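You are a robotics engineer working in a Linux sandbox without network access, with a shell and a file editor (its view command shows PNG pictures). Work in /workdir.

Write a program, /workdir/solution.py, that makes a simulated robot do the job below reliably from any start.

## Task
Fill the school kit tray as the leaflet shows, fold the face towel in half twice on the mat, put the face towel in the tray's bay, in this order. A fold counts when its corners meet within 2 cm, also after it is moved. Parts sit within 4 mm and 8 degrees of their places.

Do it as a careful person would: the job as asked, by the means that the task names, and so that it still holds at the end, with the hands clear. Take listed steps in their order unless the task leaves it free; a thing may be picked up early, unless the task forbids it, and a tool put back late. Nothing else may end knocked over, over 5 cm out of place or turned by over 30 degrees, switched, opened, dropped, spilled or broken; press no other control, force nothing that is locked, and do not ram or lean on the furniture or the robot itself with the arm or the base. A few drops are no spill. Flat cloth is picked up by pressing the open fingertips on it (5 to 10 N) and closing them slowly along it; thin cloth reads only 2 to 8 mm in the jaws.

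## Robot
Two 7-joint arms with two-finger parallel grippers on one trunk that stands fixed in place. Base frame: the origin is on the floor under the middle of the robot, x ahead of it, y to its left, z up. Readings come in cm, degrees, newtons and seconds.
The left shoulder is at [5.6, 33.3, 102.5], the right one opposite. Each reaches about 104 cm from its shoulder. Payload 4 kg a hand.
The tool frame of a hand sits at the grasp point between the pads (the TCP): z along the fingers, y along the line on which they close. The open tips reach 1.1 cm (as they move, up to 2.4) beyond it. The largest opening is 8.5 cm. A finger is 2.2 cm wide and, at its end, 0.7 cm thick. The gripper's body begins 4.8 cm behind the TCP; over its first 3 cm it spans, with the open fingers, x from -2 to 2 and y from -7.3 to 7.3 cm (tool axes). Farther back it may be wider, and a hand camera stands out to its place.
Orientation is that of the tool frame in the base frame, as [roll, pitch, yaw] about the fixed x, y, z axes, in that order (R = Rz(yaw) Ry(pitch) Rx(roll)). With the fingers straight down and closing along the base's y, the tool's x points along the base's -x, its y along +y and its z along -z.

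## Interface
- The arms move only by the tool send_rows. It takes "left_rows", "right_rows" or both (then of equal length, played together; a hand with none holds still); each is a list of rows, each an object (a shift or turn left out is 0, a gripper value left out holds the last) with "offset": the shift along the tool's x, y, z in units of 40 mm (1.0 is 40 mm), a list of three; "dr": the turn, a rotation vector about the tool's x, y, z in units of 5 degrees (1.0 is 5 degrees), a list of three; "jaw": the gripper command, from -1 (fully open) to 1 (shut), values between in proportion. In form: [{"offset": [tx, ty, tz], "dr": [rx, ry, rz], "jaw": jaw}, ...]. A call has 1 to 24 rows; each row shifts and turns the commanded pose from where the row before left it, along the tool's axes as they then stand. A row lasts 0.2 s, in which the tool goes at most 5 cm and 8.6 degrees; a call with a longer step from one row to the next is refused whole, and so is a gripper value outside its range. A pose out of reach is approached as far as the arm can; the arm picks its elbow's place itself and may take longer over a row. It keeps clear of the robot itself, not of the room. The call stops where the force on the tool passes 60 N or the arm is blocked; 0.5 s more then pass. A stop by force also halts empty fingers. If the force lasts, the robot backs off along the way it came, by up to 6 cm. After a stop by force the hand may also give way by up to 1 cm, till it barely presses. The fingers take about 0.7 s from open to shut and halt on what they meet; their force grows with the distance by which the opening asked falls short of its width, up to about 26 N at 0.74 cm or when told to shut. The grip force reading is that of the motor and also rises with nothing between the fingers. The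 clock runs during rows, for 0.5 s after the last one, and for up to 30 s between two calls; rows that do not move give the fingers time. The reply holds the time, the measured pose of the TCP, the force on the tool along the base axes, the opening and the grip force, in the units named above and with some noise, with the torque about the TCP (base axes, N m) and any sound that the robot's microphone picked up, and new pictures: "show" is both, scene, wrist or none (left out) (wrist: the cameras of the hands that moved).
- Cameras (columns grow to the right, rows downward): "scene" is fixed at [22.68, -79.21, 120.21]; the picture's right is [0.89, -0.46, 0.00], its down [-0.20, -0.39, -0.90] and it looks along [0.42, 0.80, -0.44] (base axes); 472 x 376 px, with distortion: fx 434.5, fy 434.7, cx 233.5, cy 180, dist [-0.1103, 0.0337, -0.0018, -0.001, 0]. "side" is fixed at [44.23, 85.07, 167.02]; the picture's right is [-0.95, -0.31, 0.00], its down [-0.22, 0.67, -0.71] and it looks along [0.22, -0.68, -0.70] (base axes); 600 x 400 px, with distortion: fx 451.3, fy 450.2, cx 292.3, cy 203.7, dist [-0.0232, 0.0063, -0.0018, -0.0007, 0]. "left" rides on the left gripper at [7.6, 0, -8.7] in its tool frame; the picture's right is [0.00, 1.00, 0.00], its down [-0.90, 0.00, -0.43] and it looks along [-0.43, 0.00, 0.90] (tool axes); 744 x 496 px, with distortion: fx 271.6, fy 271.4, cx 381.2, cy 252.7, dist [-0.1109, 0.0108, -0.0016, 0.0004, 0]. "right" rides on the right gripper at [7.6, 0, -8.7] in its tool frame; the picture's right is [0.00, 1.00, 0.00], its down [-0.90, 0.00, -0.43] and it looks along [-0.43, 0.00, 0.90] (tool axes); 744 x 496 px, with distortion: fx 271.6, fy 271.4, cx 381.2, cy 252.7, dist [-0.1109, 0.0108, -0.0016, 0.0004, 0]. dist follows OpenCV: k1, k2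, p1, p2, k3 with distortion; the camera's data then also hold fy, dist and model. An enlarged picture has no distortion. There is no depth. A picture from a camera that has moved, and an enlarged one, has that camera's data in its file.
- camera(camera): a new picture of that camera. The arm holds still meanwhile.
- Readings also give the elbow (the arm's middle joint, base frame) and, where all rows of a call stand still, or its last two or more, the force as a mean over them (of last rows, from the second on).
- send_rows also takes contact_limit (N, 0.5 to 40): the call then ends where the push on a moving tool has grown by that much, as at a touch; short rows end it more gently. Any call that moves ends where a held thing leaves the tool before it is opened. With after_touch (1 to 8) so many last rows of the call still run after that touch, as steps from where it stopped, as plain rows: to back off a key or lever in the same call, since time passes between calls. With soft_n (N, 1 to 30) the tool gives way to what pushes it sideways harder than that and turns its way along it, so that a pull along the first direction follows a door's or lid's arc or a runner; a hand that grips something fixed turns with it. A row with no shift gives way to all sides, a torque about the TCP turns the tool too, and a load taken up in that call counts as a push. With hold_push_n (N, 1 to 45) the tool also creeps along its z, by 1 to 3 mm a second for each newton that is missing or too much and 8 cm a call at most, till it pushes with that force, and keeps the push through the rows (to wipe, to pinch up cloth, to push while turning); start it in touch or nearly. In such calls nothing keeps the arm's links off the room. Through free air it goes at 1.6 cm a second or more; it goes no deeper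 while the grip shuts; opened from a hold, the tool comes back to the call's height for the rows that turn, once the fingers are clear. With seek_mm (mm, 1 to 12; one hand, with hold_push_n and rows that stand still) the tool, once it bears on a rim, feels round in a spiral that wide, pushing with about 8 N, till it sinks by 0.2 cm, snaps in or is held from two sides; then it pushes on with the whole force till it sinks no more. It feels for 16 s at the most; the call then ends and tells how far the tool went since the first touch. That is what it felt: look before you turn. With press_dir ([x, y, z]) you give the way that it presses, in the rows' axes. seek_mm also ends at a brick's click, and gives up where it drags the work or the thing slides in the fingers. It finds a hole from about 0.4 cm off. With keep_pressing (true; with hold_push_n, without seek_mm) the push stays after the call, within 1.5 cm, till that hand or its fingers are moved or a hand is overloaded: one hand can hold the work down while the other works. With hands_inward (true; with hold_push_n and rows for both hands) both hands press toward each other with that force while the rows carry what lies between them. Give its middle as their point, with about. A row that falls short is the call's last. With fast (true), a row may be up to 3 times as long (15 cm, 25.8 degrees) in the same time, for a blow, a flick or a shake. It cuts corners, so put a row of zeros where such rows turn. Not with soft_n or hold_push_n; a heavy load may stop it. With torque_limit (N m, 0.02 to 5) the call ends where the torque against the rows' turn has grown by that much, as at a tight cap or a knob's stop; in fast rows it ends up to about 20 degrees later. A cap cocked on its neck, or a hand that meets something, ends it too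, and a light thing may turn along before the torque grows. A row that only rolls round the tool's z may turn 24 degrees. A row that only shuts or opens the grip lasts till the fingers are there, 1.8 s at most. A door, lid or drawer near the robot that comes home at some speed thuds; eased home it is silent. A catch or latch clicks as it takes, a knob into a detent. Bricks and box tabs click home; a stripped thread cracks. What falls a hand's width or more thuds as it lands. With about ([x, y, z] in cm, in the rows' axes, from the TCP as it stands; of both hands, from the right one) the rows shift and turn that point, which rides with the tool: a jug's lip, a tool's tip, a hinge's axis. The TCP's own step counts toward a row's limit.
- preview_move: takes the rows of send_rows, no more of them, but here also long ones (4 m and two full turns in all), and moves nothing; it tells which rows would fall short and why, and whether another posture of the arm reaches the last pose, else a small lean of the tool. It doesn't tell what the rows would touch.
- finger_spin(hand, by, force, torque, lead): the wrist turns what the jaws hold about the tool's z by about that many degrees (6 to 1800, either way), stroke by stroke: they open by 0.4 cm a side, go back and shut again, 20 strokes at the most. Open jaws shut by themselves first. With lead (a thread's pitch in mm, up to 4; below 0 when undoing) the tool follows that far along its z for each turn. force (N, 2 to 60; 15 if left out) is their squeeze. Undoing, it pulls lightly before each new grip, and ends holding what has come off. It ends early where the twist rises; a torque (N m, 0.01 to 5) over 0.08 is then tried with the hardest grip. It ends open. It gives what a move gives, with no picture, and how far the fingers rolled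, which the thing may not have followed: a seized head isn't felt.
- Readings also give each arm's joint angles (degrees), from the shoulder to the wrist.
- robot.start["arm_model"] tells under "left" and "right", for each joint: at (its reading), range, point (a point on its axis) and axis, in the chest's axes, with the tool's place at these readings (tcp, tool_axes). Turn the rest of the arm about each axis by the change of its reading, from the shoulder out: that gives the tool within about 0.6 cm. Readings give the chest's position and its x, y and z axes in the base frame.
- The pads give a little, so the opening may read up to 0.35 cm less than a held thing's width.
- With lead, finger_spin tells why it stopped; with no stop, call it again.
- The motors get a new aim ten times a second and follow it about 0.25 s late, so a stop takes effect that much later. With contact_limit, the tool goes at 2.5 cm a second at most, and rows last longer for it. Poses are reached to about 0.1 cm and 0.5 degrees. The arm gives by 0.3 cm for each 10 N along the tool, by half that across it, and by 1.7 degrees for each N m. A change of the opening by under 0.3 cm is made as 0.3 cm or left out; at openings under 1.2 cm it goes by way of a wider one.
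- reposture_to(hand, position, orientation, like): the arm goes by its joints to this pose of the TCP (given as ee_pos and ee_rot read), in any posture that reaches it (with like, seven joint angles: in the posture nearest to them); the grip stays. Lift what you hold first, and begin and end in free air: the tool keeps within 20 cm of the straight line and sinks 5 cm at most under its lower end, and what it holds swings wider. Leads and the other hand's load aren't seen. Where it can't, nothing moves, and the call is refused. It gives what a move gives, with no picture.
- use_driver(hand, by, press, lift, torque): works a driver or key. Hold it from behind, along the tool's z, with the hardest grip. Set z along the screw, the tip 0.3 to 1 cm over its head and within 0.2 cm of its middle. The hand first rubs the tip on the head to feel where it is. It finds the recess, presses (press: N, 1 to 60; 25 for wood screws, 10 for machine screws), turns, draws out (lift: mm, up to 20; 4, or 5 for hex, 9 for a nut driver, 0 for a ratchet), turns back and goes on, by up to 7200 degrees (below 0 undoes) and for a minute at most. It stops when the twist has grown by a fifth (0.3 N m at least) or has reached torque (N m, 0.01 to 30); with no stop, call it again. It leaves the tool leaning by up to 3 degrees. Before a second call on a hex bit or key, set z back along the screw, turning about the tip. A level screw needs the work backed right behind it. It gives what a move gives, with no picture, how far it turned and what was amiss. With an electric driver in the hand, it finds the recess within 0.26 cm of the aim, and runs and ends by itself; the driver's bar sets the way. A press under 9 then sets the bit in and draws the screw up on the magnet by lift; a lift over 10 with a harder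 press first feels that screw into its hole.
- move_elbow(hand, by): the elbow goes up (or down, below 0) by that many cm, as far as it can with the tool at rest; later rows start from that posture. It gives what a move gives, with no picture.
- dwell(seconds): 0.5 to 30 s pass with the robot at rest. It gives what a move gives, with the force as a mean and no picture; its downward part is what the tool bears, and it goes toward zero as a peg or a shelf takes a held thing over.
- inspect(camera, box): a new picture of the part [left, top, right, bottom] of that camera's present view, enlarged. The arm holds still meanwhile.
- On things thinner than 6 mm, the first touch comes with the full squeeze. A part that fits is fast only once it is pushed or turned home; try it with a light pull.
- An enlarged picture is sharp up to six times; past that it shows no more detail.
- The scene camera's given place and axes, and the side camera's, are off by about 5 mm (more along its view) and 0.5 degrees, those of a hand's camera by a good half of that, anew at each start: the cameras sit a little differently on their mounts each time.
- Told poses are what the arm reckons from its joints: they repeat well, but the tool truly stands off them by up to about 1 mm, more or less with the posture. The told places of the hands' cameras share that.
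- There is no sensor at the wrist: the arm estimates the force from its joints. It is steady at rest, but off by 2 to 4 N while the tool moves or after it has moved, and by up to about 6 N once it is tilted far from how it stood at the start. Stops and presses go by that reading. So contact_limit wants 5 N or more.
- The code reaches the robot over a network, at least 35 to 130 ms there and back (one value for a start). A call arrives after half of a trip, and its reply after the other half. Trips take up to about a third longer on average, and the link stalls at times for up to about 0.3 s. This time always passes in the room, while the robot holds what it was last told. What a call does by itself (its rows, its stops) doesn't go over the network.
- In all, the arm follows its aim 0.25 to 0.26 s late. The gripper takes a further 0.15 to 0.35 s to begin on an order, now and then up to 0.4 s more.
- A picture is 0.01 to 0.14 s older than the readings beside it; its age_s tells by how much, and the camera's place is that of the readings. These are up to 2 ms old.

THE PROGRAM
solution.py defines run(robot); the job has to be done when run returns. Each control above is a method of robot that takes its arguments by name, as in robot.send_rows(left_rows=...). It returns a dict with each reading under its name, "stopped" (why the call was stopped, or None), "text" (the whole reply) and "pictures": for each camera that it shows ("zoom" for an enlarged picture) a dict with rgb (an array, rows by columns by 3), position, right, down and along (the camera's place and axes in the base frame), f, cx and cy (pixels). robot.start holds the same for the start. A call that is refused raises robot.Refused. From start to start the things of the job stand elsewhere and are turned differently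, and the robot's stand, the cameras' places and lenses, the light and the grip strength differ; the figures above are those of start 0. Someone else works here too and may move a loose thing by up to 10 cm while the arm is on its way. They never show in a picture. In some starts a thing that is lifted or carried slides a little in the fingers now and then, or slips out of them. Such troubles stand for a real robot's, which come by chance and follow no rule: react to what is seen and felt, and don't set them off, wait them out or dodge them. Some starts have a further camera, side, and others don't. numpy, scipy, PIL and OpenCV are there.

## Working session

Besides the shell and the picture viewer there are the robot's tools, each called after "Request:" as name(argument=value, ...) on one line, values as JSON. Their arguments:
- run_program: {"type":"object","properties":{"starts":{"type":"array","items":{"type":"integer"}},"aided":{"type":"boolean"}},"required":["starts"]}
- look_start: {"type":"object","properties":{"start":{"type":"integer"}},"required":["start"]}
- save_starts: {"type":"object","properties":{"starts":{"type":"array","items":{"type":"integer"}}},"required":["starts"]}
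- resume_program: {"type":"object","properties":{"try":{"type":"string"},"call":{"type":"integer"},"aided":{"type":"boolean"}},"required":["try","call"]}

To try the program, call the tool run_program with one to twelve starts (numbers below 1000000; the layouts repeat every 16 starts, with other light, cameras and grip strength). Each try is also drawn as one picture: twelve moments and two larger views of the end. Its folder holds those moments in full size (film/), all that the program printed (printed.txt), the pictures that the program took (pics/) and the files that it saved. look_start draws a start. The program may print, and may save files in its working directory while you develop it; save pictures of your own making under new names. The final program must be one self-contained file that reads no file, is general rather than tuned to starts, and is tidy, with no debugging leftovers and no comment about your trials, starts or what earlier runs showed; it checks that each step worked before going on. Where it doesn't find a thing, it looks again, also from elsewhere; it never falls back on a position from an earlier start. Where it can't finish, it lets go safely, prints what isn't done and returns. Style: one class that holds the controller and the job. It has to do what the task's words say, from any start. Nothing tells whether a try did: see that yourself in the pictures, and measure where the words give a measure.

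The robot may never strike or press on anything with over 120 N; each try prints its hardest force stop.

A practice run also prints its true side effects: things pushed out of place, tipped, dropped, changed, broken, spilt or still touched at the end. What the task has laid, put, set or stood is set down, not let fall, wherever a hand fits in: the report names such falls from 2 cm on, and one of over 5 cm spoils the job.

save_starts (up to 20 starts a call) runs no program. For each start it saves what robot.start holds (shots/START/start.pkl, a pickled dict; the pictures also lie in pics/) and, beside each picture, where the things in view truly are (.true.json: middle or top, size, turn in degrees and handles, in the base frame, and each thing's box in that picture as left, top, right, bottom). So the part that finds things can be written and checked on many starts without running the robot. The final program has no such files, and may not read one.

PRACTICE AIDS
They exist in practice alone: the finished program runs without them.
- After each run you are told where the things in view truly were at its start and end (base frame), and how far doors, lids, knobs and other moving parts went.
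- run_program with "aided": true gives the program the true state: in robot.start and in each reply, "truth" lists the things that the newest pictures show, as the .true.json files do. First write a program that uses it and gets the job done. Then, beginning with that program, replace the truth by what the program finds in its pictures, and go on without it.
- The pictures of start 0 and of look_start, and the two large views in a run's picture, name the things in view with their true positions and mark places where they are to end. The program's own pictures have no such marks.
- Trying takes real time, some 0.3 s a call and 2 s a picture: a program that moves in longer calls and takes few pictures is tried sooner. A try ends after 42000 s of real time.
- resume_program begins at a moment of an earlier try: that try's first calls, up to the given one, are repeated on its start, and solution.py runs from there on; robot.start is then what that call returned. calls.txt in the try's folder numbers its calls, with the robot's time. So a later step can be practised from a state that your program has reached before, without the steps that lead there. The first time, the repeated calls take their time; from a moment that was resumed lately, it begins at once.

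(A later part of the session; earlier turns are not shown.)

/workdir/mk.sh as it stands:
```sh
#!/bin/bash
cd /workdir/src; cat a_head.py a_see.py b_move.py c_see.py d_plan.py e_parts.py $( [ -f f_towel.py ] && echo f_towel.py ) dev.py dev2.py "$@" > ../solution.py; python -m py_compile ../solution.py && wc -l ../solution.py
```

Request:
run_program(starts=[20,25,19,23], aided=true)

```text
start 20: the program ran to its end; ended at 145 s after 72 calls; force stops 0; side effects: none; picture: runs/019_start20/film.png
truly, at the start (base frame, cm): crayon box middle [75.8, 25.6, 77.7], turned 145.0 degrees; yellow squared notebook middle [73.8, 36.3, 80.6], turned -117.0 degrees; eraser middle [61.7, 43.8, 75.8], turned -84.0 degrees; pencil tube middle [64.0, 33.7, 78.0], turned -138.0 degrees; glue stick middle [65.6, 40.4, 77.2], turned -79.0 degrees; highlighter middle [67.6, 47.4, 77.5], turned -79.0 degrees; face towel middle [70.9, 3.6, 73.3], its own corners [[53.2, 17.0, 73.3], [57.5, -13.0, 73.4], [87.6, -9.2, 73.3], [83.3, 20.6, 73.6]], 100% lying open; mat top [71.6, 5.5, 73.0], turned -90.0 degrees; tray's bay top [65.6, -26.0, 73.4], turned -90.0 degrees; tall riser middle [18.0, 90.5, 79.0], turned 0.0 degrees; kit tray middle [70.6, -26.0, 74.7], turned -90.0 degrees; purple notebook pack middle [17.5, 98.5, 83.9], turned 0.0 degrees; blue notebook pack middle [17.5, 104.5, 83.9], turned 0.0 degrees
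truly, at the end (base frame, cm): crayon box middle [75.8, 25.6, 77.7], turned 145.0 degrees; yellow squared notebook middle [73.8, 36.3, 80.6], turned -117.0 degrees; eraser middle [61.7, 43.8, 75.8], turned -84.0 degrees; pencil tube middle [64.0, 33.7, 78.0], turned -138.0 degrees; glue stick middle [65.6, 40.4, 77.2], turned -79.0 degrees; highlighter middle [67.6, 47.4, 77.5], turned -79.0 degrees; face towel middle [65.2, -26.6, 75.0], its own corners [[73.8, -21.7, 74.2], [74.1, -21.4, 74.7], [73.6, -22.2, 75.8], [72.3, -20.9, 73.7]], 23% lying open; mat top [71.6, 5.5, 73.0], turned -90.0 degrees; tray's bay top [65.6, -26.0, 73.4], turned -90.0 degrees; kit tray middle [70.6, -26.0, 74.7], turned -90.0 degrees; notebook stand middle [73.8, 36.3, 74.6], turned -117.0 degrees
truly, parts that move: left steel cupboard door turns from 0 (shut) to 105 (open) degrees: 0 at the start, 0 to 0 on the way, 0 at the end
jog 3.0 seen1.8 1.6 laid 2.8 jogged 2.2 seen2.2 1.9 real 840

start 25: the program ran to its end; ended at 49 s after 25 calls; force stops 0; side effects: none; picture: runs/019_start25/film.png
truly, at the start (base frame, cm): crayon box middle [29.1, 71.6, 77.7], turned -64.0 degrees; yellow squared notebook middle [47.2, 74.9, 80.6], turned -84.0 degrees; eraser middle [25.5, 65.9, 75.8], turned -77.0 degrees; pencil tube middle [42.6, 63.5, 78.0], turned 87.0 degrees; glue stick middle [34.9, 58.6, 77.2], turned -74.0 degrees; highlighter middle [22.2, 62.5, 77.5], turned -50.0 degrees; face towel middle [60.6, 45.9, 73.3], its own corners [[38.5, 44.1, 73.3], [61.5, 24.6, 73.4], [81.6, 47.3, 73.3], [58.6, 66.9, 73.6]], 100% lying open; mat top [57.4, 43.9, 73.0], turned -45.0 degrees; tray's bay top [75.4, 17.4, 73.4], turned -45.0 degrees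; notebook stand middle [47.2, 74.9, 74.6], turned -84.0 degrees
truly, at the end (base frame, cm): crayon box middle [29.1, 71.6, 77.7], turned -64.0 degrees; yellow squared notebook middle [47.2, 74.9, 80.6], turned -84.0 degrees; eraser middle [25.5, 65.9, 75.8], turned -77.0 degrees; pencil tube middle [42.6, 63.5, 78.0], turned 87.0 degrees; glue stick middle [34.9, 58.6, 77.2], turned -74.0 degrees; highlighter middle [22.2, 62.5, 77.5], turned -50.0 degrees; face towel middle [60.6, 45.9, 73.3], its own corners [[38.5, 44.1, 73.3], [61.5, 24.6, 73.4], [81.6, 47.3, 73.3], [58.6, 66.9, 73.6]], 100% lying open; mat top [57.4, 43.9, 73.0], turned -45.0 degrees; tray's bay top [75.4, 17.4, 73.4], turned -45.0 degrees; leaflet middle [83.9, 60.9, 86.3], turned -47.0 degrees; kit tray middle [78.9, 20.9, 74.7], turned -45.0 degrees; notebook stand middle [47.2, 74.9, 74.6], turned -84.0 degrees
ERROR Failed('the towel is not where it was')
jog 0.0 real 116

start 19: the program ran to its end; ended at 128 s after 70 calls; force stops 0; side effects: none; picture: runs/019_start19/film.png
truly, at the start (base frame, cm): crayon box middle [65.9, 22.9, 77.7], turned -142.0 degrees; yellow squared notebook middle [84.7, 19.8, 80.6], turned -121.0 degrees; eraser middle [76.1, 23.3, 75.8], turned -97.0 degrees; pencil tube middle [64.7, 15.3, 78.0], turned -20.0 degrees; glue stick middle [67.1, 31.4, 77.2], turned -101.0 degrees; highlighter middle [55.4, 26.0, 77.5], turned -110.0 degrees; face towel middle [72.0, -6.9, 73.3], its own corners [[58.3, 10.6, 73.3], [54.7, -19.4, 73.4], [84.8, -23.7, 73.3], [88.4, 6.3, 73.6]], 100% lying open; mat top [71.6, -4.5, 73.0], turned -90.0 degrees; tray's bay top [65.6, -36.0, 73.4], turned -90.0 degrees; kit tray middle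 [70.6, -36.0, 74.7], turned -90.0 degrees
truly, at the end (base frame, cm): crayon box middle [65.9, 22.9, 77.7], turned -142.0 degrees; yellow squared notebook middle [84.7, 19.8, 80.6], turned -121.0 degrees; eraser middle [76.1, 23.3, 75.8], turned -97.0 degrees; pencil tube middle [64.7, 15.3, 78.0], turned -20.0 degrees; glue stick middle [67.1, 31.4, 77.2], turned -101.0 degrees; highlighter middle [55.4, 26.0, 77.5], turned -110.0 degrees; face towel middle [65.5, -37.8, 74.9], its own corners [[73.0, -31.3, 74.2], [73.6, -31.1, 75.1], [73.6, -32.8, 75.6], [71.6, -31.1, 73.7]], 24% lying open; mat top [71.6, -4.5, 73.0], turned -90.0 degrees; tray's bay top [65.6, -36.0, 73.4], turned -90.0 degrees; kit tray middle [70.6, -36.0, 74.7], turned -90.0 degrees; tall riser middle [18.0, 80.5, 79.0], turned 0.0 degrees
truly, parts that move: left steel cupboard door turns from 0 (shut) to 105 (open) degrees: 0 at the start, 0 to 0 on the way, 0 at the end
jog 3.0 seen1.8 1.4 laid 3.5 jogged 2.7 seen2.2 2.6 real 803

start 23: the program ran to its end; ended at 49 s after 24 calls; force stops 0; side effects: none; picture: runs/019_start23/film.png
truly, at the start (base frame, cm): crayon box middle [37.3, 51.1, 77.7], turned 96.0 degrees; yellow squared notebook middle [45.6, 67.7, 80.6], turned -8.0 degrees; eraser middle [30.1, 75.1, 75.8], turned -47.0 degrees; pencil tube middle [32.7, 61.6, 78.0], turned -121.0 degrees; glue stick middle [24.0, 54.2, 77.2], turned -35.0 degrees; highlighter middle [25.8, 71.3, 77.5], turned -47.0 degrees; face towel middle [58.3, 41.8, 73.3], its own corners [[36.3, 39.0, 73.3], [60.3, 20.6, 73.4], [79.2, 44.4, 73.3], [55.2, 62.7, 73.6]], 100% lying open; mat top [57.4, 43.9, 73.0], turned -45.0 degrees; tray's bay top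 [75.4, 17.4, 73.4], turned -45.0 degrees; notebook stand middle [45.6, 67.7, 74.6], turned -8.0 degrees
truly, at the end (base frame, cm): crayon box middle [37.3, 51.1, 77.7], turned 96.0 degrees; yellow squared notebook middle [45.6, 67.7, 80.6], turned -8.0 degrees; eraser middle [30.1, 75.1, 75.8], turned -47.0 degrees; pencil tube middle [32.7, 61.6, 78.0], turned -121.0 degrees; glue stick middle [24.0, 54.2, 77.2], turned -35.0 degrees; highlighter middle [25.8, 71.3, 77.5], turned -47.0 degrees; face towel middle [58.3, 41.8, 73.3], its own corners [[36.3, 39.0, 73.3], [60.3, 20.6, 73.4], [79.2, 44.4, 73.3], [55.2, 62.7, 73.6]], 100% lying open; mat top [57.4, 43.9, 73.0], turned -45.0 degrees; tray's bay top [75.4, 17.4, 73.4], turned -45.0 degrees; leaflet middle [78.9, 60.8, 86.3], turned -46.0 degrees; kit tray middle [78.9, 20.9, 74.7], turned -45.0 degrees; notebook stand middle [45.6, 67.7, 74.6], turned -8.0 degrees
ERROR Failed('the towel is not where it was')
jog 3.0 real 124
```

```bash
cd /workdir; ls; ls src; wc -l src/*.py; cat src/mk.sh; cat src/a_head.py
```

```text
__pycache__
base.py
core.py
dump.py
e1.py
ed.py
geo.py
hand.py
lay.py
mk.sh
mont.py
mounts.pkl
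pics
runs
shots
shots.py
solution.py
src
start0
t.py
t1.py
t10.py
t11.py
t12.py
t2.py
t3.py
t4.py
t5.py
t6.py
t7.py
t8.py
t9.py
tplan.py
tv.py
tw.py
v
a_head.py
a_see.py
aid1.py
b_move.py
c_see.py
d_plan.py
dev.py
dev2.py
e_parts.py
f_towel.py
x1.py
x2.py
x3.py
x4.py
  266 src/a_head.py
  271 src/a_see.py
   68 src/aid1.py
  167 src/b_move.py
  254 src/c_see.py
  135 src/d_plan.py
   47 src/dev.py
   61 src/dev2.py
  225 src/e_parts.py
  164 src/f_towel.py
   24 src/x1.py
   31 src/x2.py
    9 src/x3.py
   13 src/x4.py
 1735 total
"""Fills the school kit tray, folds the face towel twice and lays it in the tray's bay.

Lengths are in cm and angles in degrees, in the robot's base frame. The frame of the tray, and of
a part that sits in it, has x from the bay toward the sockets, y to the left and z up.
"""
import contextlib
import functools
import itertools
from collections import namedtuple

import cv2
import numpy as np
from scipy import ndimage, spatial
from scipy.spatial.transform import Rotation

X, Y, UP = np.eye(3)
HANDS = ('left', 'right')
SIDE = {'left': 1, 'right': -1}
OTHER = {'left': 'right', 'right': 'left'}
SHOULDER = {'left': np.array([6, 33, 102.5]), 'right': np.array([6, -33, 102.5])}
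UPPER_ARM, FOREARM, WRIST = 42.1, 31.4, 30.95
LEAST_BEND = 6.  # the wrist flips where it straightens
TABLE = 73.0
CLEAR = TABLE + 17.5

TRAY_HEIGHT, FLOOR = 3.5, .4
BAY = np.array([-5., 0, 0])
MAT = np.array([1, 31.5, 0])
LEAFLET = np.array([(u, v, z) for u, z in ((17.5, 0), (24, 0), (32, 25.5), (38, 25.5)) for v in (1, 61)])
TOWEL, TOWEL_THICKNESS = 30.2, .6
PULL = 11.  # how far the tray is drawn toward the robot while it is filled
SECOND_GRIP = 7.

# The share of red in each colour, and its share of blue as the imaginary part.
COLOURS = {'beige': [.375 + .27j], 'mat': [.24 + .31j, .3 + .29j], 'pink': [.43 + .3j], 'teal': [.14 + .435j, .25 + .385j],
           'white': [.338 + .315j], 'brown': [.46 + .2j], 'yellow': [.54 + .05j, .49 + .12j], 'red': [.6 + .17j, .69 + .12j],
           'green': [.24 + .2j, .3 + .17j], 'blue': [.18 + .52j, .24 + .46j], 'purple': [.37 + .41j]}
GROUND = ('beige', 'mat', 'pink', 'teal')
UNSEEN = .35

# cap: the length of the upper end that has the colour; socket and hole: the place and size of its opening in the tray.
Part = namedtuple('Part', 'name size round colour cap socket hole')
NOTEBOOK = Part('notebook', (.7, 9.4, 14.6), False, 'yellow', 10.5, (13.5, 0), (.91, 9.7))
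ERASER = Part('eraser', (1.25, 2.2, 5.6), False, 'white', 5.6, (13.21, 7.51), (1.47, 2.48))
HIGHLIGHTER = Part('highlighter', (1.6, 1.6, 9.), True, 'green', 9., (13.21, -7.41), (1.8,))
CRAYONS = Part('crayon box', (2.3, 6.1, 9.5), False, 'red', 9.5, (8., 5.61), (2.58, 6.39))
TUBE = Part('pencil tube', (3.6, 3.6, 10.), True, 'blue', 2.8, (8., -2.), (3.82,))
GLUE = Part('glue stick', (2., 2., 8.5), True, 'purple', 2.6, (8., -7.11), (2.21,))
SPIRAL = .4  # the share of the notebook's width that is its binding
LEAFLET_ORDER = (NOTEBOOK, ERASER, HIGHLIGHTER, CRAYONS, TUBE, GLUE)


class Pose(namedtuple('Pose', 'p R')):
    """A place and a rotation matrix; a @ b chains two poses."""

    def __matmul__(self, other):
        return Pose(self.p + self.R @ other.p, self.R @ other.R)

    def inverse(self):
        return Pose(-self.p @ self.R, self.R.T)

    def shifted(self, by):
        return Pose(self.p + by, self.R)

    def apply(self, points):
        return np.asarray(points, float) @ self.R.T + self.p

    def local(self, points):
        return (np.asarray(points, float) - self.p) @ self.R


# tool: the TCP in the part's frame; skew: by how much the jaws meet the part askew before they shut.
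Grip = namedtuple('Grip', 'tool width lean skew cost')
# One hand's share of a part's way: it takes the part at `source` and brings it to `target`.
Leg = namedtuple('Leg', 'hand grip source target')


def ending(legs, target):
    return legs[:-1] + [legs[-1]._replace(target=target)]


def turn(axis, degrees):
    return Rotation.from_rotvec(np.radians(degrees) * np.asarray(axis, float)).as_matrix()


def rz(degrees):
    return turn(UP, degrees)


def place(x=0., y=0., z=0., yaw=0.):
    return Pose(np.array([x, y, z], float), rz(yaw))


def norm(v):
    return np.linalg.norm(v, axis=-1)


def unit(v):
    return v / np.maximum(norm(v), 1e-9)[..., None]


def flat(v):
    return unit(np.asarray(v, float) * [1, 1, 0])


def at(p, z):
    return np.array([p[0], p[1], z], float)


def heading(v):
    return np.degrees(np.arctan2(v[..., 1], v[..., 0]))


def wrap(angle, period=360.):
    return (angle + period / 2) % period - period / 2


def above(value, limit, scale):
    """A cost that grows with the square of the excess over a limit."""
    return (np.maximum(value - limit, 0) / scale) ** 2


def cheapest(options):
    return min(options, key=lambda option: option[0], default=(np.inf, None))


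def tool(azimuth, lean=0.):
    """Fingers down and leaning toward the azimuth, the camera on that side, the jaws closing across."""
    return rz(azimuth) @ turn(Y, -lean) @ np.diag([1., -1, -1])


def jaw(width):
    return float(np.clip(1 - width / 4.25, -1, 1))


def tip(width):
    """How far the fingertips stand beyond the TCP at an opening."""
    return 2.4 - 5.715 * (1 - np.sqrt(1 - ((width / 2 - .52) / 5.715) ** 2))


def hand_boxes(width):
    """The hand at an opening, as boxes in the tool frame: (middles, half sizes)."""
    h, t = width / 2, tip(width)
    knuckle, elbow = h + 3.3, 6.2 + .13 * width
    finger = [(-1.1, 1.1, h, h + .7, t - 3.75, t), (-1.1, 1.1, h, h + 1.35, t - 4.2, t - .65),
              (-1.95, 1.95, h + .2, h + 1.4, t - 7, t - 3.5), (-1.35, 1.35, h, knuckle, t - 5.7, t - 4.2),
              (-1.35, 1.35, h, max(knuckle, (knuckle + elbow) / 2), t - 7.4, t - 5.7), (-1.35, 1.35, 0, elbow, -9, t - 7.4)]
    body = [(-2, 2, -4.2, 4.2, -10, -4.7), (-3.8, 3.8, -3.8, 3.8, -14, -10), (-5.5, -3.2, -1.5, 1.5, -11.9, -8.2),
            (6.4, 9.6, -1.5, 1.5, -11.4, -8.2), (3, 7, -.8, .8, -12.5, -10), (3, 7.7, -4.6, 4.6, -16.7, -13.5),
            (-4.6, 4.6, -4.6, 4.6, -36, -14)]
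    boxes = np.array(finger + [(a, b, -d, -c, e, f) for a, b, c, d, e, f in finger] + body).reshape(-1, 3, 2)
    return boxes.mean(2), np.diff(boxes)[..., 0] / 2


def box_points(low, high, spacing):
    """Points spread over the faces of a box."""
    axes = [np.linspace(a, b, int(np.ceil((b - a) / spacing)) + 1) for a, b in zip(low, high)]
    points = np.stack(np.meshgrid(*axes), -1).reshape(-1, 3)
    return points[((points == low) | (points == high)).any(1)]


@functools.lru_cache(None)
def hand_points(width, spacing):
    return np.vstack([box_points(m - s, m + s, spacing) for m, s in zip(*hand_boxes(width))])


def part_points(part, spacing=1.2):
    a, b, height = part.size
    points = box_points((-a / 2, -b / 2, 0), (a / 2, b / 2, height), spacing)
    if part.round:
        points[:, :2] *= np.minimum(1, a / 2 / np.maximum(norm(points[:, :2]), 1e-6))[:, None]
    return points


def hand_gap(hand_pose, width, points):
    """The least distance between the hand and some points; below zero where they meet."""
    local = hand_pose.local(points)
    local = local[(np.abs(local[:, :2]) < 13).all(1) & (local[:, 2] < 6)]
    if not len(local):
        return 3.
    middles, halves = hand_boxes(width)
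    return min(3., (np.abs(local[:, None] - middles) - halves).max(2).min())


def wrist_offset(hand, pose):
    return pose.p - WRIST * pose.R[:, 2] - SHOULDER[hand]


def roll(hand, pose):
    """Roughly the last joint's angle: zero with the camera on the side away from the shoulder."""
    return -heading(flat(wrist_offset(hand, pose)) @ pose.R)


def joints(hand, pose):
    """Shoulder, elbow (as high as it goes), wrist and TCP."""
    offset = wrist_offset(hand, pose)
    span, along = norm(offset), unit(offset)
    ahead = np.clip((UPPER_ARM ** 2 + span ** 2 - FOREARM ** 2) / (2 * span), 0, UPPER_ARM)
    elbow = ahead * along + np.sqrt(UPPER_ARM ** 2 - ahead ** 2) * unit(UP - along[2] * along)
    return np.array([0 * UP, elbow, offset, pose.p - SHOULDER[hand]]) + SHOULDER[hand]


def wrist_angles(hand, pose):
    """How far the wrist bends toward the shoulder, how far it bends in all, and how far the tool is twisted."""
    shoulder, elbow, wrist, _ = joints(hand, pose)
    forearm, fingers = unit(wrist - elbow), pose.R[:, 2]
    inward = np.cross(flat(np.cross(UP, wrist - shoulder)), forearm)
    twist = wrap(heading(np.cross(forearm, fingers) @ pose.R) + 90)
    return np.degrees(np.arctan2(fingers @ inward, fingers @ forearm)), np.degrees(np.arccos(fingers @ forearm)), twist


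def strain(hand, pose):
    """How near a pose, and the 4 cm over it, come to the arm's limits; infinite beyond them."""
    offset = wrist_offset(hand, pose)
    span = norm(offset)
    if not 28 < span < 72.4 or norm(offset + 4 * UP) > 72.9:
        return np.inf
    inward, bend, twist = wrist_angles(hand, pose)
    twist = max(abs(twist), abs(roll(hand, pose)))
    if inward < LEAST_BEND or bend > 110 or twist > 150:
        return np.inf
    return above(span, 66, 3) + above(-span, -36, 3) + above(-inward, -16, 4) + above(bend, 90, 10) + above(twist, 80, 35)


def polyline(corners, step):
    """Points at even steps along a broken line, from the first step to its end."""
    corners = np.array(corners, float)
    run = np.r_[0, np.cumsum(norm(np.diff(corners[:, :3], axis=0)))]
    marks = np.linspace(0, run[-1], int(run[-1] / step) + 2)[1:]
    return np.stack([np.interp(marks, run, column) for column in corners.T], 1)


def way(frame, *points):
    """Points given in a level frame, as (x, y, z, yaw) in the base frame."""
    return [(*frame.apply(point), heading(frame.R[:, 0])) for point in points]


def between(corners, sides):
    """The frame in the middle of an edge: its y runs from the corner on side -1 to that on side 1."""
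    along = sum(sides[hand] * corners[hand] for hand in HANDS)
    return place(*sum(corners.values()) / 2, heading(along) - 90)


def fingertips(point, R, width):
    """The pose of a hand whose rounded fingertips rest on a point."""
    return Pose(point + .5 * UP - (tip(width) - .5) * R[:, 2] + .6 * np.clip(4 * R[2, 0], -1, 1) * R[:, 0], R)


def angle_between(a, b):
    return np.degrees(Rotation.from_matrix(a.R.T @ b.R).magnitude())


class Failed(Exception):
    """A step did not work."""


class Slipped(Failed):
    """A thing has slipped out of the fingers."""


class Moved(Failed):
    """A part is not where it was seen."""

    def __init__(self, part):
        super().__init__('the %s is not where it was' % part.name)
        self.part = partcat: src/mk.sh: No such file or directory
```

```bash
cd /workdir/src; cat a_see.py
```

```text
class Shape:
    """Upright prisms: edges to look for in pictures, and solids that hide what lies behind them."""

    def __init__(self, prisms, holes=()):
        self.solids, edges = [], []
        for outline, low, high in prisms:
            foot, top = outline + low * UP, outline + high * UP
            sides = unit(np.cross(np.roll(outline, -1, 0) - outline, UP))
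            self.solids.append((np.vstack([sides, UP, -UP]), np.r_[(sides * outline).sum(1), high, -low]))
            for i, side in enumerate(sides):
                edges += [(top[i - 1], top[i], sides[i - 1], UP, False), (foot[i - 1], foot[i], sides[i - 1], -UP, False),
                          (foot[i], top[i], sides[i - 1], side, len(sides) > 8)]
        edges += [(rim[i - 1], rim[i], UP, UP, False) for rim in holes for i in range(len(rim))]
        start, end, one, other, smooth = map(np.array, zip(*edges))
        counts = np.clip(norm(end - start) / .15, 1, 28).astype(int)
        self.along, self.one, self.other, self.smooth = (np.repeat(a, counts, 0) for a in (unit(end - start), one, other, smooth))
        self.points = np.vstack([a + np.outer((np.arange(n) + 1) / (n + 1), b - a) for a, b, n in zip(start, end, counts)])

    def hides(self, pose, eye, points, margin):
        """Which of the points this shape, grown by a margin, hides from an eye."""
        eye, rays = pose.local(eye), (points - eye) @ pose.R
        hidden = np.zeros(len(points), bool)
        for normals, levels in self.solids:
            closing = rays @ normals.T
            reach = (levels + margin - normals @ eye) / np.where(closing == 0, 1e-12, closing)
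            hidden |= np.where(closing < 0, reach, 0).max(1) < np.where(closing < 0, 1, reach).min(1)
        return hidden

    def edges(self, pose, view, others):
        """The edge points that a view shows, as indices; others are (shape, pose, margin) that may hide them."""
        eye = pose.local(view.pose.p) - self.points
        one, other = (eye * self.one).sum(1) > 0, (eye * self.other).sum(1) > 0
        shown = np.flatnonzero(np.where(self.smooth, one != other, one | other) & view.shows(pose.apply(self.points)))
        for shape, where, margin in [(self, pose, -.02)] + view.hands + others:
            shown = shown[~shape.hides(where, view.pose.p, pose.apply(self.points[shown]), margin)]
        return shown


def oblong(a, b, x=0., y=0.):
    return np.array([[-1, -1, 0], [1, -1, 0], [1, 1, 0], [-1, 1, 0]]) * [a / 2, b / 2, 0] + [x, y, 0]


def circle(diameter, x=0., y=0.):
    return np.array([rz(angle)[:, 0] for angle in range(0, 360, 9)]) * diameter / 2 + [x, y, 0]


def section(part, size, x=0., y=0.):
    return circle(size[0], x, y) if part.round else oblong(*size[:2], x, y)


@functools.lru_cache(None)
def part_shape(part):
    outline = oblong(part.size[0], part.size[1] - SPIRAL, 0, -SPIRAL / 2) if part is NOTEBOOK else section(part, part.size)
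    return Shape([(outline, 0, part.size[2])])


@functools.lru_cache(None)
def hand_shape(width):
    return Shape([(oblong(*2 * half[:2], *middle[:2]), middle[2] - half[2], middle[2] + half[2])
                  for middle, half in zip(*hand_boxes(width)) if middle[2] > -10 and middle[0] < 1 or middle[2] < -12])


BLOCK = Shape([(oblong(10, 20, 10), 0, TRAY_HEIGHT)],
              [section(part, part.hole, *part.socket) + TRAY_HEIGHT * UP for part in LEAFLET_ORDER])
BLOCK_TOP = place(10, 0, TRAY_HEIGHT)
WALLS = Shape([(outline, 0, TRAY_HEIGHT) for outline in (oblong(.4, 20, -14.8), oblong(20, .4, -5, 9.8), oblong(20, .4, -5, -9.8))])
STAND = Shape([(oblong(4.4, 10.6), -.3, .5), (oblong(2.4, 10.6), .5, 3)])
PAD = np.array([(1.21, -2.63, 0), (1.21, .34, 0), (1.1, .77, 0), (.78, 1.08, 0), (.35, 1.2, 0)])
OPEN_FINGERS = Shape([(np.vstack([PAD, PAD[::-1] * [-1, 1, 1]]), *ends) for ends in ((4.33, 4.86), (-4.86, -4.33))])
FINGERS_FRAME = Pose(np.zeros(3), turn(X, 90))


def stances(part, slopes=(0,)):
    """The ways in which a part rests on a level: standing, or lying with one end raised by a slope."""
    lying = [turn(Y, 90 - slope) @ rz(spin) for slope in slopes for spin in (0, 90)[:1 + (part in (ERASER, CRAYONS))]]
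    return [Pose(-(part_points(part, .4) @ R[2]).min() * UP, R) for R in [np.eye(3)] * (0 in slopes) + lying]


def middle(part, pose):
    return pose.apply(part.size[2] / 2 * UP)


def reversed_ends(part, pose):
    """A lying part's pose with its ends changed over."""
    return pose @ Pose(part.size[2] * UP, turn(Y if part is NOTEBOOK else X, 180))


def coloured_points(part, R):
    """Points that show a part's colour. White shows only on the face that is uppermost under the rotation R."""
    half = np.array([*part.size[:2], part.cap]) / 2
    grid = np.array(list(itertools.product((-1, 0, 1), (-1, -.35, .35, 1), np.linspace(-1, 1, 5))))
    if part.round:
        grid[:, :2] /= np.maximum(norm(grid[:, :2]), 1)[:, None]
    points = grid * (.82 * half - .05)
    if part.colour == 'white':
        axis = np.abs(R[2]).argmax()
        points[:, axis] = half[axis] * np.sign(R[2, axis])
    return points + (part.size[2] - half[2]) * UP


def camera_pose(picture):
    axes = np.array([picture['right'], picture['down'], picture['along']]).T
    return Pose(np.array(picture['position'], float), Rotation.from_matrix(axes).as_matrix())


class View:
    """A picture, with the pose of its camera (x to the right, y down, z along the view) and of the hands."""

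    def __init__(self, picture, pose, hands):
        self.rgb, self.pose, self.hands = picture['rgb'], pose, hands
        self.size = np.array(self.rgb.shape[1::-1])
        self.focal = np.array([picture['f'], picture.get('fy', picture['f'])])
        self.centre = np.array([picture['cx'], picture['cy']])
        self.dist = np.array(picture.get('dist', np.zeros(5)), float)

    def project(self, points):
        local = self.pose.local(points)
        x, y = (local[..., i] / np.maximum(local[..., 2], .01) for i in range(2))
        k1, k2, p1, p2, _ = self.dist
        r2 = x * x + y * y
        gain = 1 + k1 * r2 + k2 * r2 * r2 + 2 * (p1 * y + p2 * x)
        return np.stack([x * gain + p2 * r2, y * gain + p1 * r2], -1) * self.focal + self.centre

    def rays(self, pixels):
        plain = cv2.undistortPoints(((pixels - self.centre) / self.focal)[:, None], np.eye(3), self.dist)[:, 0]
        return np.c_[plain, np.ones(len(plain))] @ self.pose.R.T

    def on_level(self, pixels, z):
        rays = self.rays(pixels)
        return self.pose.p + rays * ((z - self.pose.p[2]) / np.minimum(rays[:, 2], -.01))[:, None]

    def shows(self, points):
        pixels = self.project(points)
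        return ((pixels > 4) & (pixels < self.size - 5)).all(-1)

    @staticmethod
    def read(image, pixels):
        return cv2.remap(image, pixels.astype(np.float32), None, cv2.INTER_LINEAR, borderValue=UNSEEN)

    def colours(self):
        """A mask for each colour, with the table top as the white balance."""
        image = cv2.GaussianBlur(self.rgb.astype(np.float32), (0, 0), .8) + 1
        light = image @ np.ones(3, np.float32)
        share = (image[..., 0] + 1j * image[..., 2]) / light
        beige = COLOURS['beige'][0]
        table = share[(np.abs(share - beige) < .025) & (light > 400)]
        if len(table) > 3000:
            share += beige - complex(np.median(table.real), np.median(table.imag))
        gaps = {name: np.min([np.abs(share - known) for known in some], 0) for name, some in COLOURS.items()}
        least = np.min(list(gaps.values()), 0)
        return {name: (gap == least) & (light > {'white': 400, 'beige': 200}.get(name, 75)) for name, gap in gaps.items()}

    def match(self, colour, covered=()):
        """One where the picture has a colour, zero on the bare ground, and between where other things are."""
        ground = np.any([self.colours[name] for name in GROUND], 0)
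        match = np.where(self.colours[colour], 1, np.where(ground, 0, UNSEEN)).astype(np.float32)
        for points in covered:
            cv2.fillConvexPoly(match, cv2.convexHull(np.clip(self.project(points), -2000, 3000).astype(np.int32)), UNSEEN)
        return match

    def covers(self, match, bodies):
        """How well each body, given by its points, fills a patch of its colour and leaves none round it."""
        pixels, around = self.project(bodies), circle(2)[::3, :2]
        margin = (.5 + .05 * norm(np.ptp(bodies[0], axis=0))) * self.focal[0] / norm(bodies[:, :1] - self.pose.p)[..., None]
        ring = np.take_along_axis(pixels, (pixels @ around.T).argmax(1)[..., None], 1) + margin * around
        return self.read(match, pixels).mean(1) - .5 * (self.read(match, ring) > .7).mean(1)

    def slopes(self):
        """The gradients of the colours along the columns and the rows, in units of the picture's grain."""
        image = cv2.GaussianBlur(np.log(self.rgb.astype(np.float32) + 25), (0, 0), 1.)
        slopes = [cv2.Sobel(image, -1, *order) for order in ((1, 0), (0, 1))]
        return [slope / (np.median(norm(slopes[0])) + .01) for slope in slopes]

    def ridges(self, pixels, normals, reach):
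        """Along each normal: how sure each pixel is to be the crest of an edge across it, and that crest's exact place."""
        steps = np.arange(-reach - 1, reach + 2)
        line = pixels[:, None] + steps[:, None] * normals[:, None]
        (gx, gy), (nx, ny) = (self.read(slope, line) for slope in self.slopes), normals.T[..., None, None]
        across, askew = norm(gx * nx + gy * ny), norm(gy * nx - gx * ny)[:, 1:-1]
        before, here, after = across[:, :-2], across[:, 1:-1], across[:, 2:]
        strength = np.maximum(here - 2 * askew - 1, 0) * (here > before) * (here >= after)
        return strength / (strength + 3), steps[1:-1] + (after - before) / np.maximum(4 * here - 2 * before - 2 * after, 1e-6)


def best_shift(crests, slopes, centre, scope):
    """Searches for the step that puts most edge points on crests; slopes tell their pixels per step."""
    random, reach = np.random.default_rng(0), crests.shape[1] // 2
    steps = np.vstack([np.zeros(6), random.normal(size=(3000, 6)) * scope])
    for blur in np.geomspace(max(reach / 14, 1), 1, 6):
        soft = ndimage.grey_dilation(crests, structure=-(np.arange(-int(2 * blur), int(2 * blur) + 1)[None] / blur) ** 2 / 5)
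        offsets = np.clip(np.rint(steps @ slopes.T).astype(int) + reach, 0, 2 * reach)
        scores = soft[np.arange(len(soft)), offsets].mean(1) - .004 * ((steps + centre) ** 2).sum(1)
        best = steps[np.argsort(-scores)[:80]]
        jitter = np.linalg.inv(slopes.T @ slopes / len(slopes) / (blur / 2) ** 2 + 6 * np.eye(6) / scope ** 2)
        steps = np.vstack([best, best.repeat(14, 0) + random.multivariate_normal(np.zeros(6), jitter, 80 * 14)])
    return best[0]


def fit(shape, pose, frame, spread, views, others):
    """Moves a shape till its edges lie on those in the views.

    It shifts along and turns about the axes of `frame`, by about `spread`. Returns the pose, and the share
    of the edge points that the pictures bear out.
    """
    def moved(step):
        change = step * spread
        return frame @ Pose(change[:3], Rotation.from_rotvec(change[3:], degrees=True).as_matrix()) @ frame.inverse() @ pose

    step = np.zeros(6)
    for scope in (1., .3, 0, 0):
        now, nudged, lines, slopes = moved(step), [moved(step + .01 * axis) for axis in np.eye(6)], [], []
        for view in views:
            shown = shape.edges(now, view, others)
            points = shape.points[shown]
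            pixels = view.project(now.apply(points))
            normals = unit(view.project(now.apply(points + .01 * shape.along[shown])) - pixels) @ [[0, 1], [-1, 0]]
            slopes.append(np.stack([((view.project(near.apply(points)) - pixels) * normals).sum(1) / .01 for near in nudged], 1))
            lines += [(view, pixels, normals)] if len(shown) else []
        slopes = np.vstack(slopes)
        if len(slopes) < 20:
            return pose, 0.
        reach = int(np.clip(2.5 * scope * np.percentile(norm(slopes), 90), 6, 200))
        crests, offsets = map(np.vstack, zip(*(view.ridges(pixels, normals, reach) for view, pixels, normals in lines)))
        change = best_shift(crests, slopes, step, scope) if scope else np.zeros(6)
        for window in (2.5, 2, 1.5, 1.5):
            weights = crests / (1 + ((offsets - (slopes @ change)[:, None]) / window) ** 2) ** 2
            nearest = np.arange(len(weights)), weights.argmax(1)
            weighted = slopes.T * weights[nearest] / 16
            change = np.linalg.solve(weighted @ slopes + np.eye(6), weighted @ offsets[nearest] - step)
        step += change
    return moved(step), (weights[nearest] > .2).mean()


def spot(points, stance, views, matches, allowed):
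    """The likeliest places of a coloured thing, as (match, pose): its stance, turned about the vertical and shifted."""
    random, points = np.random.default_rng(0), stance.apply(points)

    def placed(states, points):
        across = (points[..., 0] + 1j * points[..., 1]) * np.exp(1j * states[:, 2:]) + states[:, :1] + 1j * states[:, 1:2]
        return np.stack(np.broadcast_arrays(across.real, across.imag, points[..., 2]), -1)

    def scores(states):
        return np.mean([view.covers(match, placed(states, points)) for view, match in zip(views, matches)], 0)

    seeds = [np.zeros((0, 3))]
    for view, match in zip(views, matches):
        blobs = ndimage.label(match == 1)[0]
        if blobs.any():
            odds = np.bincount(blobs.ravel())[blobs[blobs > 0]] ** -.5
            pixels = random.choice(np.argwhere(blobs)[:, ::-1], 6000, p=odds / odds.sum())
            anchors, states = random.choice(points, 6000), np.c_[np.zeros((6000, 2)), random.uniform(-np.pi, np.pi, 6000)]
            states[:, :2] = (view.on_level(pixels, anchors[:, 2]) - placed(states, anchors[:, None])[:, 0])[:, :2]
            seeds.append(states[allowed(np.c_[states[:, :2], np.full(6000, TABLE)])][:2000])
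    states, found = np.vstack(seeds), []
    if not len(states):
        return found
    states = states[np.argsort(-scores(states))[:100]]
    for jitter in (1, .7, .5, .3, .2, .1):
        tries = states[:, None] + np.vstack([np.zeros(3), random.normal(size=(15, 3))]) * [jitter, jitter, 2 * jitter / norm(points[:, :2]).max()]
        marks = scores(tries.reshape(-1, 3)).reshape(-1, 16)
        states, marks = tries[np.arange(len(tries)), marks.argmax(1)], marks.max(1)
    middles = placed(states, points).mean(1)
    while len(found) < 4 and marks.max() > .4:
        x, y, yaw = states[marks.argmax()]
        found.append((marks.max(), place(x, y, 0, np.degrees(yaw)) @ stance))
        marks[(norm(middles - middles[marks.argmax()]) < 1.5) & (np.abs(np.cos(states[:, 2] - yaw)) > .9)] = 0
    return found
```

```bash
cd /workdir/src; cat b_move.py
```

```text
class KitPacker:
    """The controller of both arms, and the job."""

    def __init__(self, robot):
        self.robot = robot
        self.state = dict(robot.start)
        self.aim = {hand: self.pose(hand) for hand in HANDS}
        self.mount = {hand: self.pose(hand).inverse() @ camera_pose(robot.start['pictures'][hand]) for hand in HANDS}
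        self.bench = self.tray = self.stand = None
        self.places, self.seated, self.held, self.astray = {}, [], {}, {}

    # ------------------------------------------------------------------ moving

    def call(self, control, **arguments):
        reply = getattr(self.robot, control)(**arguments)
        self.state.update(reply)
        for hand in HANDS:
            if hand + '_rows' in arguments or arguments.get('hand') == hand:
                self.aim[hand] = self.pose(hand)
        if 'left the tool' in (reply.get('stopped') or ''):
            raise Slipped('something slipped out of the fingers')
        return reply

    def pose(self, hand):
        return Pose(np.array(self.state[hand + '_ee_pos'], float),
                    Rotation.from_euler('xyz', self.state[hand + '_ee_rot'], degrees=True).as_matrix())

    def width(self, hand):
        return self.state[hand + '_grip_width']

    @staticmethod
    def line(hand, start, end, step=4.6, turning=7.5):
        """Poses from start to end, a row apart; the tool rolls the way that keeps its last joint in range."""
        axis = np.cross(start.R[:, 2], end.R[:, 2])
        swing = np.degrees(np.arctan2(norm(axis), start.R[:, 2] @ end.R[:, 2]))
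        wanted = roll(hand, end) - roll(hand, start)
        twist = wanted + wrap(heading(end.R[:, 0] @ turn(unit(axis), swing) @ start.R) - wanted)
        count = int(max(norm(end.p - start.p) / step, np.hypot(swing, twist) / turning)) + 1
        return [Pose(start.p + t * (end.p - start.p), turn(unit(axis), swing * t) @ start.R @ rz(twist * t))
                for t in np.arange(1, count + 1) / count]

    def rows(self, hand, path):
        rows, last = [], self.aim[hand]
        for pose in path:
            change = last.inverse() @ pose
            vector = Rotation.from_matrix(change.R).as_rotvec(degrees=True)
            count = int(max(norm(change.p) / 4.95, norm(vector) / 8.5)) + 1
            for i in range(count):
                offset = Rotation.from_rotvec(-vector * i / count, degrees=True).apply(change.p / count)
                rows.append({'offset': (offset / 4).tolist(), 'dr': (vector / count / 5).tolist()})
            last = pose
        return rows

    def follow(self, paths, width=None, **options):
        """Plays paths of one or both hands together; tells whether they ran to their end."""
        rows = {hand: self.rows(hand, path) for hand, path in paths.items()}
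        count = max(map(len, rows.values()))
        for some in rows.values():
            some += [{} for _ in range(count - len(some))]
            if width is not None:
                some[0]['jaw'] = jaw(width)
        for i in range(0, count, 24):
            reply = self.call('send_rows', **{hand + '_rows': some[i:i + 24] for hand, some in rows.items()}, **options)
            if reply['stopped'] or 'out of reach' in reply['text']:
                return False
        for hand, path in paths.items():  # friction stops the arm a little short of its aim
            self.aim[hand] = self.pose(hand).shifted(.6 * np.clip(path[-1].p - self.pose(hand).p, -.15, .15))
        return True

    def move(self, goals, step=4.6, **options):
        return self.follow({hand: self.line(hand, self.pose(hand), goal, step) for hand, goal in goals.items()}, **options)

    def rise(self, hand, by, step=1.2):
        self.move({hand: self.pose(hand).shifted(by * UP)}, step)

    def grip(self, hand, width):
        self.call('send_rows', **{hand + '_rows': [{'jaw': jaw(width)}]})

    def bulk(self, hand, spacing):
        """Points of a hand and what it holds, in the tool frame."""
        points = hand_points(self.width(hand), 2 * spacing)
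        if hand not in self.held:
            return points
        part, grip = self.held[hand]
        return np.vstack([points, grip.tool.local(part_points(part, spacing))])

    def raised(self, hand, pose, level):
        return pose.shifted(max(0., level - pose.apply(self.bulk(hand, 50.))[:, 2].min()) * UP)

    def within_reach(self, hand, pose):
        """Leans a pose about its lowest point till the arm reaches it with a bent wrist."""
        bulk = self.bulk(hand, 50.)
        for _ in range(60):
            offset = wrist_offset(hand, pose)
            too_far = norm(offset) > 72.6
            if not too_far and wrist_angles(hand, pose)[0] >= LEAST_BEND:
                break
            pivot = min(pose.apply(bulk), key=lambda point: point[2])
            lean = turn(unit(np.cross(offset, offset + SHOULDER[hand] - pivot)) if too_far else flat(np.cross(UP, offset)), 1.)
            pose = Pose(pivot + lean @ (pose.p - pivot), lean @ pose.R)
        return pose

    def lifts(self, hand, path):
        """How far each pose of a path has to rise: an empty hand passes over everything, a load as low as is safe."""
        if hand not in self.held:
            bulk = self.bulk(hand, 50.)
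            return np.array([max(0., CLEAR - pose.apply(bulk)[:, 2].min()) for pose in path])
        tops = np.vstack([points for points, _ in self.obstacles(self.tray, self.places, None)[1:]])
        tree, bulk, lifts = spatial.cKDTree(tops[:, :2]), self.bulk(hand, 1.5), []
        for pose in path:
            points = pose.apply(bulk)
            margin = min(4., 1.3 + .2 * min(norm((pose.p - end.p)[:2]) for end in (path[0], path[-1])))
            pairs = spatial.cKDTree(points[:, :2]).sparse_distance_matrix(tree, margin, output_type='ndarray')
            lifts.append(np.r_[0, TABLE + 3.5 - points[:, 2], tops[pairs['j'], 2] + 2 - points[pairs['i'], 2]].max())
        return ndimage.maximum_filter1d(lifts, 5)

    def route(self, hand, goal):
        """A path straight up, across above what is on the bench, and straight down to the goal."""
        start = self.pose(hand)
        level = [start] + self.line(hand, start, goal, 1.5 if hand in self.held else 2.3, 3.75)
        for i in range(1, len(level) - 1):
            inward = wrist_angles(hand, level[i])[0]
            lean = np.clip(20 - inward, 0, 3 * min(i, len(level) - 1 - i))
            level[i] = Pose(level[i].p, turn(flat(np.cross(UP, wrist_offset(hand, level[i]))), lean) @ level[i].R)
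        across = [pose.shifted(lift * UP) for pose, lift in zip(level, self.lifts(hand, level))]
        path = self.line(hand, start, across[0], 3.) + across[::2] + across[-1:] * 2 + self.line(hand, across[-1], goal, 3.)
        return [self.within_reach(hand, pose) for pose in path[:-1]] + [goal]

    def travel(self, hand, goal, width=None):
        """Takes a hand to a pose over the top of everything, in another posture of the arm if need be."""
        if hand not in self.held and self.state[hand + '_joint angles'][5] < -LEAST_BEND:
            self.unwind(hand)
        if not self.follow({hand: self.route(hand, goal)}, width=width):
            self.unwind(hand)
            if not self.follow({hand: self.route(hand, goal)}, width=width):
                raise Failed('the %s arm cannot get there' % hand)

    def unwind(self, hand):
        """Draws a hand back, high over the bench, and gives the arm its plain posture: elbow up, wrist unwound."""
        self.move({hand: self.within_reach(hand, self.raised(hand, self.pose(hand), CLEAR + 6))})
        here, azimuth = self.pose(hand), 5 * SIDE[hand]
        spot = at(SHOULDER[hand] + 40 * rz(azimuth)[:, 0], CLEAR + 16)
        self.move({hand: Pose(spot, tool(azimuth + roll(hand, here) * -.8))})
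        for lean in (0, 45):
            with contextlib.suppress(self.robot.Refused):
                orientation = Rotation.from_matrix(tool(azimuth, lean)).as_euler('xyz', degrees=True)
                return self.call('reposture_to', hand=hand, position=spot.tolist(), orientation=orientation.tolist(),
                                 like=[-5., 10., 0., 100., 0., 65. - lean, 0.])
            here = self.pose(hand)
            wrist = here.p - WRIST * here.R[:, 2]
            swing = np.cross(here.R[:, 2], unit(wrist - self.state[hand + '_elbow']))
            R = turn(unit(swing), np.degrees(np.arcsin(norm(swing)))) @ here.R
            self.move({hand: Pose(spot, R)})

    def elbow_up(self, hand):
        gain = joints(hand, self.pose(hand))[1, 2] - self.state[hand + '_elbow'][2]
        if gain > 5:
            with contextlib.suppress(self.robot.Refused):
                self.call('move_elbow', hand=hand, by=float(gain - .5))

    def park(self, hand):
        rest = Pose(np.array([43, 52 * SIDE[hand], 100.]), tool(0, 10))
        if norm(self.pose(hand).p - rest.p) > 2:
            self.travel(hand, rest)
            self.elbow_up(hand)
```

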